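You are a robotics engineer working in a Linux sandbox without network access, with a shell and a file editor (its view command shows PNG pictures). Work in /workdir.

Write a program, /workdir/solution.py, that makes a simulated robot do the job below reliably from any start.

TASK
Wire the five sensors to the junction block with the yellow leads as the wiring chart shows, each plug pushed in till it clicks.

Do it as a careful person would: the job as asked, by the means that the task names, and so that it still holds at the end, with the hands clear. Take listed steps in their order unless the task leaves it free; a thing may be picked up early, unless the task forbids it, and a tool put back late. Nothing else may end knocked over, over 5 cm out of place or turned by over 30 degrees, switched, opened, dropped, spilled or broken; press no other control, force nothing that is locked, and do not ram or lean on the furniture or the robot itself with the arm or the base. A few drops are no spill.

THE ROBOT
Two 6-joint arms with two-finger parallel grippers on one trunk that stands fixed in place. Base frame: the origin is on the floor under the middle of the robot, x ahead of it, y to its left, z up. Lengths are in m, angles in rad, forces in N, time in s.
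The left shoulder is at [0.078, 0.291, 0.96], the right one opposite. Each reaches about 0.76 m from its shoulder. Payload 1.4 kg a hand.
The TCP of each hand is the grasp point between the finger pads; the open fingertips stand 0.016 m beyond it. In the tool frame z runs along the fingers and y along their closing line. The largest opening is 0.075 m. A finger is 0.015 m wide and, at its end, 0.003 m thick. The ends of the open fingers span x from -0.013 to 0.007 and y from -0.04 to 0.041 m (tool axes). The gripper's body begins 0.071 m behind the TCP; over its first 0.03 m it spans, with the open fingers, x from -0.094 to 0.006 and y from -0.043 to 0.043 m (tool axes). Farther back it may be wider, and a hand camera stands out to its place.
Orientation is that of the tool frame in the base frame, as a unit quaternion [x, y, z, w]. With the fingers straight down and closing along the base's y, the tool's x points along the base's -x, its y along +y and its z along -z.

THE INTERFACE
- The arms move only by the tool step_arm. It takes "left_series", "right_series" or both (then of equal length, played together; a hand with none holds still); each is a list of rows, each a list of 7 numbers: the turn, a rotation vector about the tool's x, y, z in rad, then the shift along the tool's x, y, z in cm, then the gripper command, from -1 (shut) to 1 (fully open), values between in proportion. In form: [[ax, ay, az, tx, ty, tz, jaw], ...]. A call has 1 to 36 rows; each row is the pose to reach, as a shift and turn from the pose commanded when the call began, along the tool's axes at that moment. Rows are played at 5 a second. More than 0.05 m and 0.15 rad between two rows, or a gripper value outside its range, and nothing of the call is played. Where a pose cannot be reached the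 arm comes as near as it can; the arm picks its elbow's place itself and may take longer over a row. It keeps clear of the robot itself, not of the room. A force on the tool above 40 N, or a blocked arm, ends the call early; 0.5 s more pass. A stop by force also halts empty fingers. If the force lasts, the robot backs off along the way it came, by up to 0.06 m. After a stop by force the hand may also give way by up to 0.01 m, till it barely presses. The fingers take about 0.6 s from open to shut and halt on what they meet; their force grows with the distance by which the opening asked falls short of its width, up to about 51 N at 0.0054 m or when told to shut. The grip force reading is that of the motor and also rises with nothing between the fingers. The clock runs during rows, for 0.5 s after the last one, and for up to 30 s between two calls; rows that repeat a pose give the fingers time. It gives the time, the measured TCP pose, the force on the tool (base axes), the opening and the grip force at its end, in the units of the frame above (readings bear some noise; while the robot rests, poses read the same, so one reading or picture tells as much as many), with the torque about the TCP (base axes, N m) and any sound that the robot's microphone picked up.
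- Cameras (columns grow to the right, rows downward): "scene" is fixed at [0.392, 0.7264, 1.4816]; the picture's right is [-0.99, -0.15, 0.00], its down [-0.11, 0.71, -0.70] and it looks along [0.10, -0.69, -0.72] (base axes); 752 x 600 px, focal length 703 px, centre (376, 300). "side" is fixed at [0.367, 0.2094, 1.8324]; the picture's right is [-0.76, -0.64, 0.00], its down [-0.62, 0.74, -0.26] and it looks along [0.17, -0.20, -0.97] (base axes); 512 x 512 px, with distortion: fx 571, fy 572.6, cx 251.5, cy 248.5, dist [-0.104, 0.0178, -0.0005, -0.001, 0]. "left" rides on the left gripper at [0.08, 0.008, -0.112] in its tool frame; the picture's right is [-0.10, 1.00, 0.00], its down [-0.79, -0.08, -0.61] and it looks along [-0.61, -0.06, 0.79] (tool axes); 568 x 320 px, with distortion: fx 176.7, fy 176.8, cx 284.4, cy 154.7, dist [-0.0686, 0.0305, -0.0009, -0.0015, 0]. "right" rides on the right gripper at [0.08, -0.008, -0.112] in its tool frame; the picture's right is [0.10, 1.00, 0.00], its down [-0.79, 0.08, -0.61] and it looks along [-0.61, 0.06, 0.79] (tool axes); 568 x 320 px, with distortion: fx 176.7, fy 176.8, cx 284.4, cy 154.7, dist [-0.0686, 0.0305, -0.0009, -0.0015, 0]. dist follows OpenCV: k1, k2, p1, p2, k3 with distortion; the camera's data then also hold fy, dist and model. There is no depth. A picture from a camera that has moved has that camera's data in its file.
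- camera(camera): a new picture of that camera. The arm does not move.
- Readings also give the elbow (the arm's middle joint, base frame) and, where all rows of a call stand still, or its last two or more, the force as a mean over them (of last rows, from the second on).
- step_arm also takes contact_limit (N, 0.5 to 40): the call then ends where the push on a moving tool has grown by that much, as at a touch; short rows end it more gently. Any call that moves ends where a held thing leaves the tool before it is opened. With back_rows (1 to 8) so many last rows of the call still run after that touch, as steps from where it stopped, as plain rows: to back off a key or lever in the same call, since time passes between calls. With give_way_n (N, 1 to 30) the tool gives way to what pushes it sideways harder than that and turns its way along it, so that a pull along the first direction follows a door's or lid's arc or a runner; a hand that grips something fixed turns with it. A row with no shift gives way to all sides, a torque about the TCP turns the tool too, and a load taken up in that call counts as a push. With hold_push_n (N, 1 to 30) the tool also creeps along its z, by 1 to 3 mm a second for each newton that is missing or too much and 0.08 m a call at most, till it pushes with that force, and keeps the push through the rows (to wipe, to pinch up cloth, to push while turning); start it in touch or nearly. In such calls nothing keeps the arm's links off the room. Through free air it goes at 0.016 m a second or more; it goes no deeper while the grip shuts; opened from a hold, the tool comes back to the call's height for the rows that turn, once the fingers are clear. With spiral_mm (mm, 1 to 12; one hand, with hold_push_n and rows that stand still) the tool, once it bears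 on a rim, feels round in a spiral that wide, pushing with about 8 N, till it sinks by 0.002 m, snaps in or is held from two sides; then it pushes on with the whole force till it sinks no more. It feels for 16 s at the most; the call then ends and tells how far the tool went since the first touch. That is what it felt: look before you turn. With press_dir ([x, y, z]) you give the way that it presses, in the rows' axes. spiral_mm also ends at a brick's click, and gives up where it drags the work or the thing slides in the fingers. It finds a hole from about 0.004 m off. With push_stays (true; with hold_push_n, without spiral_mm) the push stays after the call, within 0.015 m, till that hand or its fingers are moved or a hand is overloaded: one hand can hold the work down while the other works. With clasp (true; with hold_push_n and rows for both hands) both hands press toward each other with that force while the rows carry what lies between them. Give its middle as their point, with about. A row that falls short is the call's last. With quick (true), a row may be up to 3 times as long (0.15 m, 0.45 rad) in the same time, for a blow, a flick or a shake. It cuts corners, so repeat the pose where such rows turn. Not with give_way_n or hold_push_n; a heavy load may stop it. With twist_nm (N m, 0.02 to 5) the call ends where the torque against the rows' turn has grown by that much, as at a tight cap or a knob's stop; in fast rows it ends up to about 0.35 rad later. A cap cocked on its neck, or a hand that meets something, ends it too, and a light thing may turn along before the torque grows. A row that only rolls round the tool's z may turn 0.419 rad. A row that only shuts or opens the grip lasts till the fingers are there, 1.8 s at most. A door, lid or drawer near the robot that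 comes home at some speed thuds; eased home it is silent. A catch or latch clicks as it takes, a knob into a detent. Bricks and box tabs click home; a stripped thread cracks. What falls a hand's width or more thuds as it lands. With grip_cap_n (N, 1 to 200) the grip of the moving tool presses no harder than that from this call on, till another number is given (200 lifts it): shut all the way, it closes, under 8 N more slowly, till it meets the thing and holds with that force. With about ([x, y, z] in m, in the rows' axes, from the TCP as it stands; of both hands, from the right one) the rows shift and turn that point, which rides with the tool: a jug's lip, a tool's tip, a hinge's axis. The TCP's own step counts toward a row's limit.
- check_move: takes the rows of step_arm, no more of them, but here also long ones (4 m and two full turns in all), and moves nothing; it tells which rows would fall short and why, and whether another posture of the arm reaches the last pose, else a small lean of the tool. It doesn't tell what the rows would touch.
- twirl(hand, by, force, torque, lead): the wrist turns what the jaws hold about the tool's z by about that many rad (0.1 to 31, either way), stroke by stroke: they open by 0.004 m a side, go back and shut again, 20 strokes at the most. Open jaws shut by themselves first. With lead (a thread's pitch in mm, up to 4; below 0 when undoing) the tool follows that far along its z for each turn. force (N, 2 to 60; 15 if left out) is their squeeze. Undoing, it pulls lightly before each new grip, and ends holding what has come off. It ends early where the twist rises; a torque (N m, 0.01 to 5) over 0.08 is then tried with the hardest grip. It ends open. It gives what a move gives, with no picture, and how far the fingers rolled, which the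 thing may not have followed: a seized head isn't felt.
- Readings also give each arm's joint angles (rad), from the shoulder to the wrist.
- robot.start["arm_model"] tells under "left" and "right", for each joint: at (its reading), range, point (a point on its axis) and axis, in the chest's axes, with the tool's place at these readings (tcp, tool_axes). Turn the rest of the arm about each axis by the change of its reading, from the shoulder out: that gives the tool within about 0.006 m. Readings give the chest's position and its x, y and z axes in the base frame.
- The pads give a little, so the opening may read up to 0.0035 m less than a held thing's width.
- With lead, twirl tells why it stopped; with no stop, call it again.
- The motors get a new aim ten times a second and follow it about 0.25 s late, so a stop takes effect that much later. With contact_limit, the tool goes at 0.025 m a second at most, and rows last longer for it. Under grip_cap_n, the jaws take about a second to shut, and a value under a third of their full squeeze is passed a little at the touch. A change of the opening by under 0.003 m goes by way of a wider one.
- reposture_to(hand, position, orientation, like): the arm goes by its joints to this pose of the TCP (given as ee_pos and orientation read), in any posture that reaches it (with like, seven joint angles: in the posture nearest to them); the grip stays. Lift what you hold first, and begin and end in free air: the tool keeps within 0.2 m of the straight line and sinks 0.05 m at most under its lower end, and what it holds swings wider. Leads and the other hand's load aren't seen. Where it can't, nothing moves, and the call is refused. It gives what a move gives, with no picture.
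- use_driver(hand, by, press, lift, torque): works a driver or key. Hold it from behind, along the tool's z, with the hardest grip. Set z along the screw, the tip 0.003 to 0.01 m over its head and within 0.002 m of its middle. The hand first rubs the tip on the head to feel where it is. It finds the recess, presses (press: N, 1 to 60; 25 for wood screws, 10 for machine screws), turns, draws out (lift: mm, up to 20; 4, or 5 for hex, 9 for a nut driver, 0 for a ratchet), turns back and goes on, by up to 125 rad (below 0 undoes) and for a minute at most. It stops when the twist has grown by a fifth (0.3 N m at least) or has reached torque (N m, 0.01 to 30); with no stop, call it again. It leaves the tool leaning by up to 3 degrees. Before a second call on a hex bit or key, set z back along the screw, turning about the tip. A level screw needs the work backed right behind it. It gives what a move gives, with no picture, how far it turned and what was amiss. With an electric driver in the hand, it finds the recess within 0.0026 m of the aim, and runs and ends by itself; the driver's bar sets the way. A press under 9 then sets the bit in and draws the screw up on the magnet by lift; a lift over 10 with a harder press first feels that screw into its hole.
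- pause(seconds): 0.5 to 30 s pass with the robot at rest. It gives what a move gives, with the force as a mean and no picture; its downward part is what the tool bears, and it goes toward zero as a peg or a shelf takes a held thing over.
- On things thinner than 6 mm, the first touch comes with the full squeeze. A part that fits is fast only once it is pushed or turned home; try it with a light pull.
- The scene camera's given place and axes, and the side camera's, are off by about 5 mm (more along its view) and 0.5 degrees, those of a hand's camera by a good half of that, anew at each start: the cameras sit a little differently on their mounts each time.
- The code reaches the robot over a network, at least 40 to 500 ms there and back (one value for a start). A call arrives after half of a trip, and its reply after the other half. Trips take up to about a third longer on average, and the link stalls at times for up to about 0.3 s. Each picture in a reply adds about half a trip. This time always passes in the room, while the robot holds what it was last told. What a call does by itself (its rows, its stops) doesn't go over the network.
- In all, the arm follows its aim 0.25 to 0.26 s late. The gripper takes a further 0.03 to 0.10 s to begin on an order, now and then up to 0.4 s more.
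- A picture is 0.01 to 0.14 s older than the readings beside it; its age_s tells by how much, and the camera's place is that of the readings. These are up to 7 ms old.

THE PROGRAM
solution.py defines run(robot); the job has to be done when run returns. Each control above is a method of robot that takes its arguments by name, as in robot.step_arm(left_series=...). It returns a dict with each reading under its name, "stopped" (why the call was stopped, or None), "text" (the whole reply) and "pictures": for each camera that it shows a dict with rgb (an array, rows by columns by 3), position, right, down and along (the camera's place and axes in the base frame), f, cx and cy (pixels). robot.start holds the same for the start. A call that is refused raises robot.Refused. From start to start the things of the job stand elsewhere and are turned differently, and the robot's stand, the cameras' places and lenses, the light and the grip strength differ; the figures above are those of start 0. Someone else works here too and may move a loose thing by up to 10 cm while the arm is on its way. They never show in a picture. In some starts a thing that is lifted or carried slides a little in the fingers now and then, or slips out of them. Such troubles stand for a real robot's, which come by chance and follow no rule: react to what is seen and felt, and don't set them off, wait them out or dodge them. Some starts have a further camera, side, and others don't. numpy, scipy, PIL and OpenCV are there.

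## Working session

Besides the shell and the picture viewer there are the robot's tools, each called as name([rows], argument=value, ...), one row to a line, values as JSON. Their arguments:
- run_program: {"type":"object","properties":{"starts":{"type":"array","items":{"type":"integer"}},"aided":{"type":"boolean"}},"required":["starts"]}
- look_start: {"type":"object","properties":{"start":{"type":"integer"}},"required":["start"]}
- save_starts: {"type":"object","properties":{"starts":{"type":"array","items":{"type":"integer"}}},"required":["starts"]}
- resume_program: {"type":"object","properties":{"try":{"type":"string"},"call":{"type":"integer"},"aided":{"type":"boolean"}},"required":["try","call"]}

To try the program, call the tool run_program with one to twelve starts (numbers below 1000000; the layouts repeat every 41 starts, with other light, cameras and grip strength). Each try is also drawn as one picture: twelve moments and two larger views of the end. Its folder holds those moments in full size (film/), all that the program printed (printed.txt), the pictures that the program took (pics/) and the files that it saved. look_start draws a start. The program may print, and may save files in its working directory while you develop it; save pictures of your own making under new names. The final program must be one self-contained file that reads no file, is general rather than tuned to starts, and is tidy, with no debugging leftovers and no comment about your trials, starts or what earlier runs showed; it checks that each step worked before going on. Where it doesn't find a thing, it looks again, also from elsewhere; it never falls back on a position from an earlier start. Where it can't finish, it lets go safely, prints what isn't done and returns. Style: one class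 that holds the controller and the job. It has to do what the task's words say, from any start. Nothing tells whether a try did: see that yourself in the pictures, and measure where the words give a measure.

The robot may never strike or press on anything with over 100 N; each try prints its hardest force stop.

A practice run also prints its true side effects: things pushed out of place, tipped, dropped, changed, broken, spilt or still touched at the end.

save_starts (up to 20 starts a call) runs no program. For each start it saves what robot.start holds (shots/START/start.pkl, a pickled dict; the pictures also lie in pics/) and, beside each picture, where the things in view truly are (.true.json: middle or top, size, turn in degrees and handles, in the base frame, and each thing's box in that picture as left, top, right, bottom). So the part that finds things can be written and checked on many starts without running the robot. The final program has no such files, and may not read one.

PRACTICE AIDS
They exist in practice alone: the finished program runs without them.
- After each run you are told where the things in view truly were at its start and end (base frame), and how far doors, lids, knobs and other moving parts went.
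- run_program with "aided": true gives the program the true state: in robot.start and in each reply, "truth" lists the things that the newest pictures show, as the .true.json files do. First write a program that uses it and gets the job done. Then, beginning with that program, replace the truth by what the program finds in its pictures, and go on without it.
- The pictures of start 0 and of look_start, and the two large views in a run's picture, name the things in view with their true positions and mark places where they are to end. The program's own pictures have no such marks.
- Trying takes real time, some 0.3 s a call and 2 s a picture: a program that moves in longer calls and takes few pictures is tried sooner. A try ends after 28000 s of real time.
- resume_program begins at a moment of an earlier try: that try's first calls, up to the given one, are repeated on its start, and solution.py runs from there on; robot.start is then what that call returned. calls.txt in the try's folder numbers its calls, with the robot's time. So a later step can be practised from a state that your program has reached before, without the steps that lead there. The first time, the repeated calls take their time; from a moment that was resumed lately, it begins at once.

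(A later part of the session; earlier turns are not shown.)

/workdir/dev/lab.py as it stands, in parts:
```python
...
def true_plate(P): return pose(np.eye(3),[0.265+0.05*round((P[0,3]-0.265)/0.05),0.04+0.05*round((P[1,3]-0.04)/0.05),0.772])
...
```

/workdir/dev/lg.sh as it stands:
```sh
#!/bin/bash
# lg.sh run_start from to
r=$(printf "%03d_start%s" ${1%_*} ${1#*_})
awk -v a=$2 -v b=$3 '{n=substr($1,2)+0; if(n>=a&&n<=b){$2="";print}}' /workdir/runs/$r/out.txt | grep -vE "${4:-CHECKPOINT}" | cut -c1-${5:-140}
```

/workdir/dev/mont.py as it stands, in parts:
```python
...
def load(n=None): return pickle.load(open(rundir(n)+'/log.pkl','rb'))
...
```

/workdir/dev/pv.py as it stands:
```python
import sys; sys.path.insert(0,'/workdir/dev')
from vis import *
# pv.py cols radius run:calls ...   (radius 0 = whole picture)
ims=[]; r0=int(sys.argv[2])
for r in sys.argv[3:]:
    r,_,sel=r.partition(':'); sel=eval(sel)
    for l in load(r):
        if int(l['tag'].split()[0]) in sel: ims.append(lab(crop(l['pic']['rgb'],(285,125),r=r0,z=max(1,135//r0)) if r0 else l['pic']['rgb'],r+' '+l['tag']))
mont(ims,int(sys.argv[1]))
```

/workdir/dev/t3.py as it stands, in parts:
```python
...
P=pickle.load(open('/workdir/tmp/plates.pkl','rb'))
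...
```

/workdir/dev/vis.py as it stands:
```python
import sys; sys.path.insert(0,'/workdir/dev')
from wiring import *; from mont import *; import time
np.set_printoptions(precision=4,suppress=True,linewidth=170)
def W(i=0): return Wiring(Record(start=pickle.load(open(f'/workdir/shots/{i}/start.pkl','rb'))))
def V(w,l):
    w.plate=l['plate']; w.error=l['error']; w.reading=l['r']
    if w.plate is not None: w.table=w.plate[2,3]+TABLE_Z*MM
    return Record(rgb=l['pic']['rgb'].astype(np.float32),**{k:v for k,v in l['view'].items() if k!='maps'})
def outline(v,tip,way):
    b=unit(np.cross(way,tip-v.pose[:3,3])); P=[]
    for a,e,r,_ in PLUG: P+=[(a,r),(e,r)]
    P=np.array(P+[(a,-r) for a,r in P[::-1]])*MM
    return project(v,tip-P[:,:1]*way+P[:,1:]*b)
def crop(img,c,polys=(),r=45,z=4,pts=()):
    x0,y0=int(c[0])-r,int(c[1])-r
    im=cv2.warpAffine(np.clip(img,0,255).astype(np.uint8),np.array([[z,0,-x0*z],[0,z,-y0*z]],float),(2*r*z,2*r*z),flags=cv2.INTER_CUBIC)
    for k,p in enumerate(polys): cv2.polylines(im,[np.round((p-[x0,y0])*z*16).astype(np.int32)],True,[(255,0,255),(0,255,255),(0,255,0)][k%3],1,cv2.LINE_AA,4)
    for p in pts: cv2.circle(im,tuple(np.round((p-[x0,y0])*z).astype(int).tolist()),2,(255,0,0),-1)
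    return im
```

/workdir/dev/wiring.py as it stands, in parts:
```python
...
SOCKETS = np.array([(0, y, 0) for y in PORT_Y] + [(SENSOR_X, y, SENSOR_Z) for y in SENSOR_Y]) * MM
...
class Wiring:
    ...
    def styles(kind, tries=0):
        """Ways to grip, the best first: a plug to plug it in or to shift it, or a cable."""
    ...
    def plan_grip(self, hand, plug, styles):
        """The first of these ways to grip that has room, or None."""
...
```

```bash
cd /workdir; grep -h -B1 -A2 'flat est' runs/025*/out.txt | awk '/ pivot /{p=$4} /flat est/{x=$0; sub(/.*\] tilt/,"",x); gsub(/[ .]+/," ",x)} /walled/{y=$0; sub(/.*err/,"",y); sub(/tilt.*/,"",y); gsub(/ +/," ",y); print p,x,y,$3}' | sort -t'[' -k2 | cut -c1-70 | paste - - ; python3 - <<'E'
import sys; sys.path.insert(0,'/workdir/dev')
from vis import *
from lab import true_plate
S={}
for r in ['25_18','25_9','25_7','23_2','22_2','22_7','22_18']:
    l=[l for l in load(r) if l['cam']=='scene'][-1]; P=true_plate(l['plate'])
    for t in l['truth']:
        if t['name']=='sensor plug' and t['tilt']<15:
            c=np.array(t['centre'])-P[:3,3]; k=np.linalg.norm(SOCKETS-c,axis=1).argmin(); S.setdefault(k<5,[]).append(1000*(c-SOCKETS[k]))
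for k in S: print(k,np.mean(S[k],0),np.std(S[k],0))
E
```

```text
5.0  4 at [ 25 -273 11 ]  [-0.7 0. 1.8]  walled	5.6  2 at [ 25 -273 7 ]  [-0.7 -0.4 2.5]  walled
5.0  9 at [ 25 -274 10 ]  [-1.9 -0.2 3.5]  walled	6.2  26 at [ 25 -277 10 ]  [-1.9 0.4 -3.9]  walled
4.4  20 at [ 25 233 10 ]  [-2.8 -0.6 5. ]  walled	4.4  14 at [ 25 236 9 ]  [-2.1 -0.1 5.9]  walled
4.4  2 at [ 26 -183 10 ]  [-0.8 0.5 1.3]  walled	6.2  1 at [ 26 -186 9 ]  [-0.2 0.1 0.5]  walled
6.2  4 at [ 26 -189 6 ]  [-1.6 -0.1 2.5]  walled	4.4  0 at [ 26 -278 5 ]  [-1.1 -0.1 1.8]  walled
3.8  5 at [ 26 233 8 ]  [-1.5 0.1 3.2]  walled	4.4  0 at [ 26 236 10 ]  [-0.8 0.4 1.6]  walled
3.8  0 at [ 26 237 6 ]  [-0.4 -0.4 1.6]  walled	6.2  1 at [ 26 303 7 ]  [-1. -0.4 3.1]  walled
5.0  0 at [ 26 306 7 ]  [-1. 0.2 2.4]  walled	5.0  0 at [ 28 -41 -3 ]  [-0.4 0.3 1.2]  walled
3.2  0 at [ 28 -80 -2 ]  [-0.9 0.3 1.7]  walled	3.8  1 at [ 28 -85 1 ]  [-1.7 -0.6 2.2]  walled
3.8  4 at [ 28 -88 -4 ]  [-0.5 -1.4 1.1]  walled	5.6  12 at [ 29 303 3 ]  [-2.7 -0.6 6.1]  walled
6.2 [234 385s] flat est [11 8 -0 1 49 2] 22 0 tilt 7  [237 390s] walle	3.8  6 at [27 84 2 ]  [-0.7 0.1 0. ]  walled
3.2  1 at [28 41 0 ]  [-1.3 0.1 1.5]  walled	3.8  2 at [28 83 0 ]  [-0.1 0.9 -0.6]  walled
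3.8  1 at [28 84 -4 ]  [-1.2 0.8 2.8]  walled	3.2  0 at [28 86 -1 ]  [-0.5 -0.6 1.6]  walled
4.4  0 at [28 87 -3 ]  [-0.8 0. 3.5]  walled	4.4  2 at [28 87 0 ]  [-1.6 -0.6 2.2]  walled
3.2 [477 756s] flat est [15 3 1 3 47 8] 22 0 tilt 0  [480 760s] walled	
False [-0.1875 -0.1875 13.4375] [0.3903 0.5266 0.6092]
True [-0.7391  0.087  13.3478] [0.4391 0.4079 0.5602]
```

```bash
cd /workdir; dev/lg.sh 25_5 262 293 'pick fit' 170| tr -s ' '; dev/lg.sh 25_18 615 650 xx 150| tr -s ' ';  dev/lg.sh 25_18 485 498 'again|over' 330| tr -s ' ' | head -5; python3 dev/pv.py 7 60 '25_5:list(range(262,294))+[389,394,400]' '25_18:range(615,640)' '25_9:range(333,395)' '25_3:range(367,410)'
```

```text
[262 CHECKPOINT None
[262 PLUG 8 [ 0.1034 -0.2367 -0.0255] [ 0.0614 -0.9981 0. ] 0.007 ('right', (0.0), 0.35, (0.26))
[270 landed [0.4 0.8 1.6] [ 0.3 -0.3 -0.2] [-1.4 -1. 4.3]
[271 gentle 0.0135 [0.3 0.8 0.5] [ 0.1 -0.2 0.1]
[272 shut 0.0127 52.1 [0.4 0.6 0.4] [-0. -0.4 0.2]
[273 lifted est [33.4 -0. 24.6] 70 0 tilt 90 err [0.7 1.5 0.6] tilt 92 at [ 101. -240. -1.]
[274 seen est [35.4 -1.1 24.3] 74 0.27 tilt 94 err [ 0.4 2.4 -0.2] tilt 92 at [ 101. -240. -1.]
[274 pivot plan (spot=([ 0.4358, -0.1378, 0.7618]), azimuth=0, angle=0.38, cost=(0.16800576523277325))
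[288 pivot 6.2 [17.1 9.3 1. 0.1 -1. -2.4 -3.9 -4.1 -5.2 -8. ] 4.1
[290 flat est [12.4 -1.1 50. ] 22 0 tilt 2 err [-9.7 0.1 -0.5] tilt 26 at [ 25. -277. 10.]
[293 walled est [ 7.1 0.1 52.6] 20 0.13 tilt 1 err [-1.9 0.4 -3.9] tilt 25 at [ 31. -274. 45.]
[615 CHECKPOINT None
[615 PLUG 5 [ 0.1008 0.2424 -0.0255] [0.4023 0.9155 0. ] 0.007 ('left', (0.0), 0.25, (0.0))
[618 look left False [ 46. 111.] [-0. -0. -0.] [-0. -0. -0.]
[618 pick fit [0.4508 0.1811 0.7446] [0.3696 0.9292 0. ] 0.4462
[620 look left False [ 49. 114.] [-0. -0. -0.] [-0. -0. -0.]
[620 pick fit [0.451 0.1786 0.7446] [0.348 0.9375 0. ] 0.3859
[623 landed [ 0.8 -2.1 0.1] [-0.2 -0.1 -0.3] [-1.2 0. 3.3]
[624 gentle 0.0144 [ 0.5 -1.2 -0.2] [-0.2 -0.1 -0.3]
[627 gentle again 0.0137 [-1.2 -0.5 1.1] [-0. 0.1 -0.1]
[628 shut 0.013 56.4 [-1. -0.6 1.1] [-0. 0.2 -0.2]
[629 lifted est [32.9 -0. 18.7] 76 0 tilt 90 err [-1.6 0.5 0.5] tilt 90 at [ 97. 246. 0.]
[630 seen est [32.2 1. 18.9] 75 0.34 tilt 89 err [-0.7 -1.6 -0.3] tilt 90 at [ 97. 246. 0.]
[630 pivot plan (spot=([0.3715, 0.2446, 0.7561]), azimuth=0, angle=0.38, cost=(0.33876813065354117))
[639 >> step_arm stopped in row 3 (left hand): the held thing left the tool; the commanded pose is now the measured one
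[640 pivot 2.6 [19.1 0.7 -4.2] 0.1
[642 flat est [11.5 1. 42. ] 22 0 tilt 2
[650 CHECKPOINT None
[650 PLUG 5 [ 0.0269 0.3255 -0.0195] [0.643 0.7659 0. ] 0.013 False
[650 SHIFT None
[490 touch est [14.3 1.9 49.5] 23 0.11 tilt 1
[491 press 4 [-2.5 0.5 -4. ] [-1.5 0.9 0.6]
[492 press 9 [ -7.8 1.9 -10.9] [2.1 0. 4.1]
[493 press 15 [-10.9 3.5 -16.8] [ 1.7 -0.2 9.6]
[494 press 16 [-11.2 6.1 -20.2] [-1.2 0.2 12.5]
```

View /workdir/tmp/m.png

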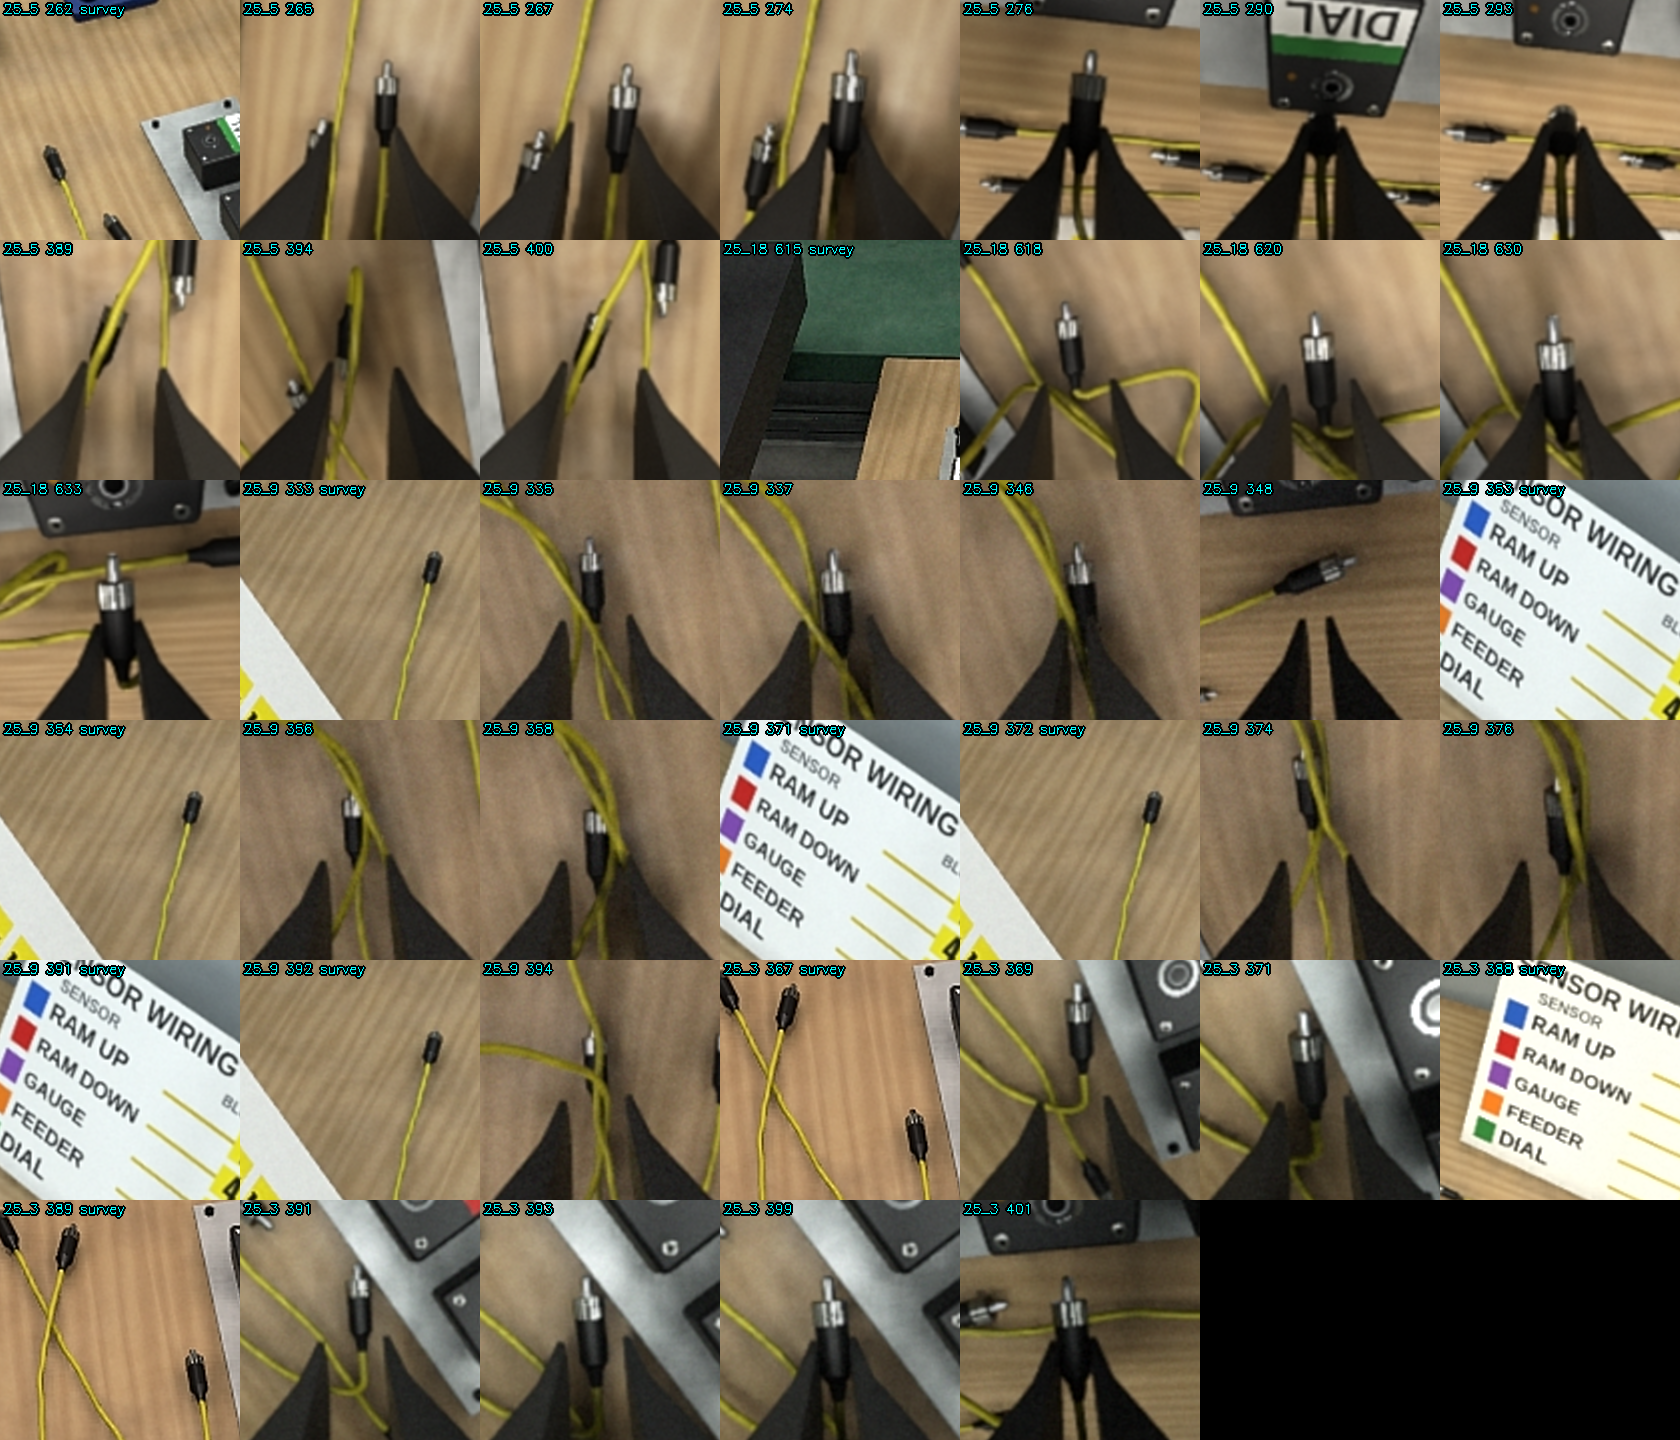

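```bash
cd /workdir; cat > dev/gd.py <<'E'
import sys,re,glob,numpy as np
R=[]
for d in sorted(sum([glob.glob('/workdir/runs/%03d_start*'%int(a)) for a in sys.argv[1:]],[])):
    ops=[float(l.split()[3]) for l in open(d+'/out.txt') if ' shut ' in l]
    for l in open(d+'/out.txt'):
        V=[np.array(x.split(),float) for x in re.findall(r'\[([-\d. ]+)\]',l)]
        if 'PLUG' in l: st=re.sub(r"[()' ]|eft|ight",'',l[l.find("('"):].strip()); ag=''
        if 'gentle again' in l: ag='again'
        if ' gentle 0' in l: g=float(l.split()[3])
        if ' shut ' in l: o=float(l.split()[3]); z=V[0][2]
        if 'lifted' in l: lift=V[0]
        if 'seen est' in l and 'err' in l:
            a=np.radians(float(l.split(']')[2].split()[0])); w=np.array([np.sin(a),0,np.cos(a)]); c=V[0]-22.5*w+V[1]
            R.append([o,f"{d[-10:].replace('start','')} {l.split()[0][1:]} o{o*1000:.1f} g{g*1000:.1f} z{c[2]-c[0]/np.tan(a):.0f} s{22.5+c[0]/np.sin(a):.0f} h{z:.0f} {st} {ag}"])
        if 'flat est' in l and R: R[-1][1]+=' F'+(l.split('tilt')[-1].split()[0] if 'err' in l else '?')
R.sort(); n=(len(R)+1)//2
for a,b in zip(R[:n],R[n:]+[[0,'']]): print(a[1].ljust(62),b[1])
E
python3 dev/gd.py 23 25;  python3 dev/pv.py 7 60 '25_18:range(460,481)' '25_3:range(208,238)'; dev/lg.sh 25_18 464 477 xx 150| tr -s ' '; dev/lg.sh 25_3 214 233 xx 150| tr -s ' '
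```

```text
25_18 222 o11.9 g13.0 z12 s36 h-0 r,0.0,0.35,0.0  F4           023_7 265 o12.4 g13.0 z12 s34 h1 l,0.0,0.35,0.0 
25_12 205 o12.1 g12.8 z8 s37 h-3 l,0.0,0.35,0.0  F2            023_7 308 o12.4 g13.1 z10 s34 h-1 r,0.0,0.35,0.0 
023_2 146 o12.2 g12.6 z12 s35 h1 l,0.0,0.35,0.0                023_7 33 o12.4 g13.0 z13 s35 h2 r,0.0,0.35,0.0 
023_2 190 o12.2 g13.3 z9 s34 h-0 r,0.0,0.35,0.0                023_7 461 o12.4 g13.0 z7 s33 h-1 r,0.0,0.12,0.0 
023_2 326 o12.2 g13.3 z11 s36 h0 r,0.0,0.35,0.13               023_7 525 o12.4 g13.1 z10 s34 h-1 r,0.0,0.35,0.0 
023_2 33 o12.2 g13.3 z12 s35 h1 r,0.0,0.35,0.0                 023_7 566 o12.4 g13.1 z11 s34 h2 l,0.0,0.35,0.0 
023_2 475 o12.2 g12.9 z12 s38 h-0 l,0.25,0.12,0.0              023_7 78 o12.4 g13.1 z12 s34 h1 l,0.0,0.35,0.0 
023_2 541 o12.2 g13.3 z10 s33 h-1 r,0.0,0.12,0.0               025_3 218 o12.4 g13.0 z14 s36 h2 l,0.25,0.12,0.26  F?
023_2 82 o12.2 g12.9 z13 s34 h2 l,0.0,0.35,0.0                 025_3 39 o12.4 g14.6 z19 s30 h6 r,0.0,0.25,-0.13 again F1
023_5 119 o12.2 g13.0 z12 s33 h0 l,0.0,0.35,0.0                025_3 81 o12.4 g12.7 z13 s36 h2 l,0.25,0.35,0.0  F14
023_5 309 o12.2 g13.3 z17 s34 h6 r,0.0,0.12,0.13               025_7 101 o12.4 g13.0 z13 s36 h2 l,0.0,0.35,0.0  F5
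023_5 479 o12.2 g13.0 z9 s32 h0 r,0.0,0.12,0.0                 025_7 143 o12.4 g13.0 z14 s34 h2 l,0.0,0.35,0.0  F0
023_5 74 o12.2 g13.0 z12 s34 h-0 l,0.0,0.35,0.0                025_7 214 o12.4 g13.0 z9 s34 h-1 r,0.0,0.35,0.0  F4
025_5 111 o12.2 g13.0 z13 s36 h-0 l,0.0,0.35,0.0  F20          025_7 260 o12.4 g13.1 z11 s35 h-1 r,0.0,0.35,0.0  F0
025_5 185 o12.2 g13.0 z13 s35 h1 l,0.0,0.35,0.0  F4            025_7 322 o12.4 g13.0 z15 s32 h2 l,0.0,0.35,0.0  F1
23_18 113 o12.2 g13.0 z11 s36 h0 l,0.0,0.35,0.0                025_7 33 o12.4 g13.0 z14 s34 h2 r,0.0,0.35,0.0  F1
23_18 156 o12.2 g12.6 z12 s34 h0 l,0.25,0.35,0.0               023_5 34 o12.5 g13.0 z17 s30 h4 l,0.0,0.35,-0.13 
23_18 200 o12.2 g13.0 z17 s31 h4 r,0.0,0.35,0.0                023_7 218 o12.5 g13.1 z9 s32 h0 l,0.0,0.12,0.0 
23_18 33 o12.2 g13.0 z14 s33 h1 r,0.0,0.35,0.0                 025_5 36 o12.5 g13.5 z18 s33 h4 l,0.0,0.35,-0.13  F0
25_18 126 o12.2 g13.0 z12 s33 h-0 l,0.25,0.35,0.0  F0          023_2 236 o12.6 g13.3 z10 s36 h1 r,0.0,0.25,0.13 
25_18 172 o12.2 g13.0 z11 s35 h-1 r,0.0,0.35,0.0  F1           023_2 283 o12.6 g13.6 z12 s35 h-1 l,0.0,0.12,-0.26 
25_18 33 o12.2 g13.0 z12 s37 h1 r,0.0,0.35,0.0  F6             025_7 477 o12.6 g13.1 z6 s36 h-1 l,0.0,0.35,0.0  F12
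25_18 420 o12.2 g13.0 z8 s37 h-1 r,0.0,0.35,0.0  F2 F?         25_18 284 o12.6 g13.7 z13 s33 h-1 l,-0.25,0.35,-0.26  F0
25_18 82 o12.2 g13.0 z11 s35 h-0 l,0.0,0.35,0.0  F0            023_5 167 o12.7 g13.5 z14 s33 h1 r,0.0,0.35,0.26 
025_9 108 o12.3 g12.9 z8 s34 h-1 l,0.0,0.35,0.0  F0            025_5 274 o12.7 g13.5 z14 s37 h0 r,0.0,0.35,0.26  F26
025_9 153 o12.3 g12.9 z6 s36 h-3 l,0.0,0.35,0.0  F1            023_2 592 o12.9 g13.9 z9 s32 h-1 r,0.0,0.12,0.0 
025_9 199 o12.3 g12.9 z8 s36 h-3 r,0.0,0.35,0.0  F2            23_18 348 o13.0 g14.0 z10 s32 h0 r,0.0,0.12,0.0 
025_9 273 o12.3 g12.9 z8 s36 h-3 r,0.0,0.35,0.0  F9            23_18 393 o13.0 g13.7 z10 s35 h1 r,0.0,0.12,0.0 
025_9 34 o12.3 g12.9 z12 s35 h1 r,0.0,0.12,0.0  F2             25_18 630 o13.0 g14.4 z10 s33 h1 l,0.0,0.25,0.0 again F?
23_12 110 o12.3 g13.0 z7 s33 h-2 l,0.0,0.12,0.0                025_3 399 o13.2 g13.8 z11 s34 h1 l,0.0,0.35,0.0  F?
23_12 54 o12.3 g13.0 z8 s32 h-3 l,0.0,0.12,0.0                 023_2 390 o13.3 g13.6 z12 s38 h1 l,-0.25,0.12,-0.26 
25_12 52 o12.3 g13.0 z9 s34 h-2 l,0.0,0.35,0.0  F0             
[464 shut 0.0122 56.9 [ 1.7 -0.8 -2.3] [-0.1 -0.3 -0.2]
[465 lifted est [32.1 -0. 22.3] 70 0 tilt 90 err [-14.7 0.2 -10. ] tilt 101 at [139. 154. 6.]
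[466 seen est [37.8 1.3 27. ] 64 0.14 tilt 84
[466 pivot plan (spot=([0.3715, 0.2446, 0.7561]), azimuth=0, angle=0.38, cost=(0.42760589935050497))
[475 pivot 3.2 [15.4 5.5 -1. -1.6 -1.8] 5.8
[477 flat est [15.3 1.3 47.8] 22 0 tilt 0
[214 landed [ 1.8 -0. 1. ] [ 0.1 -0.3 0. ] [ 1.1 -1.6 8.2]
[215 gentle 0.013 [-0.3 0.6 1.5] [ 0.1 0.2 -0. ]
[216 shut 0.0124 33.2 [-0.2 0.4 1.5] [ 0.1 0.2 -0. ]
[217 lifted est [32.5 -0. 15.6] 83 0 tilt 90 err [ 3.5 -0.2 2.4] tilt 90 at [ 51. 255. 0.]
[218 seen est [34.7 -0.1 19.1] 84 0.26 tilt 91 err [ 1.6 -0.4 -1.5] tilt 90 at [ 51. 255. 0.]
[218 pivot plan (spot=([0.3345, 0.2708, 0.7583]), azimuth=0, angle=0.38, cost=(0.22985786112307616))
[232 pivot 6.2 [ 26.5 15.7 3.7 0.5 -5.7 -6.5 -7.9 -11. -16. -33.4] 3.7
```

View /workdir/tmp/m.png

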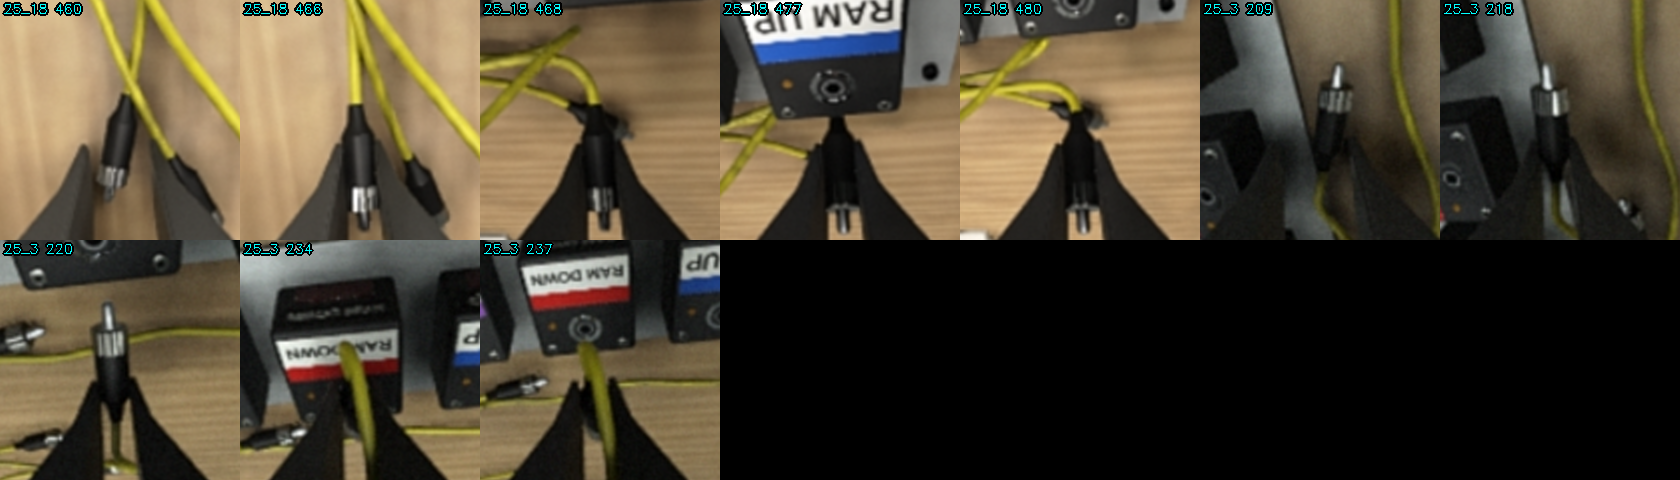

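```bash
cd /workdir; cat dev/t3.py | head -20; cat > dev/t12.py <<'E'
import sys,json; sys.path.insert(0,'/workdir/dev')
from vis import *
from lab import true_plate
PL=pickle.load(open('tmp/plates.pkl','rb'))
for i in range(20):
    w=W(i); P=PL[i]; P=P if isinstance(P,np.ndarray) else P[0]; w.plate=true_plate(P); w.table=0.74
    T={}
    for f in glob.glob(f'shots/{i}/pics/*.true.json'):
        J=json.load(open(f)); J=J if isinstance(J,list) else J['things']
        for t in J:
            if t['name']=='sensor plug': T[tuple(t['centre'])]=t
    out=[]
    for c in T:
        c=np.array(c); way=np.array([0,np.sign(c[1]-w.plate[1,3]),0.]); p=Record(waist=c-0.005*way,way=way); h='left' if c[1]>0 else 'right'
        if w.plan_grip(h,p,w.styles('plug')): continue
        s=w.plan_grip(h,p,w.styles('shift')); r=np.linalg.norm((c-w.links[h].foot)[:2])
        if not s or s.cost>1.0: out.append(f"r{r:.2f} x{c[0]-w.plate[0,3]:.2f} y{c[1]:.2f} "+(f"({s.yaw:.2f},{s.tilt},{s.lean})" if s else 'NONE'))
    print(i,len(T),'; '.join(out))
E
python3 dev/t12.py
```

```text
import sys; sys.path.insert(0,'/workdir/dev')
from truecam import truth
from vis import *
P=pickle.load(open('/workdir/tmp/plates.pkl','rb'))
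for i in eval(sys.argv[1]):
    w=W(i); w.plate=P[i,'scene']; w.table=w.plate[2,3]+TABLE_Z*MM; v=w.view_of('scene',w.robot.start['pictures']['scene']); t=time.time()
    F=w.find_plugs(v); T=[p for l in truth(i) for p in l]; got={}; false=[]
    for f in F:
        d=[np.linalg.norm((f.waist+0.0055*f.way-c)[:2]) for c,a in T]; k=int(np.argmin(d))
        if d[k]<0.02 and k not in got: got[k]=f; f.ang=np.degrees(np.arccos(np.clip(f.way@T[k][1],-1,1)))
        elif k not in got or np.linalg.norm(f.waist-got[k].waist)>0.011: false.append(round(float(f.match),2))
    t1=time.time(); ks=sorted(got); C=w.trace(v,[got[k] for k in ks]); tr=[C[a,b] for a in range(len(ks)) for b in range(a) if ks[a]//2==ks[b]//2]; fa=[C[a,b] for a in range(len(ks)) for b in range(a) if ks[a]//2!=ks[b]//2]
    print(i,len(got),len(T),np.round(sorted(f.match for f in got.values())[:4],2),'ang',int(max(f.ang for f in got.values())),'false',false[:3],'trace',np.round(tr).astype(int),np.round(sorted(fa)[:3]).astype(int),f'{t1-t:.1f} {time.time()-t1:.1f}')Traceback (most recent call last):
  File "/workdir/dev/t12.py", line 6, in <module>
    w=W(i); P=PL[i]; P=P if isinstance(P,np.ndarray) else P[0]; w.plate=true_plate(P); w.table=0.74
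              ~~^^^
KeyError: 0
```

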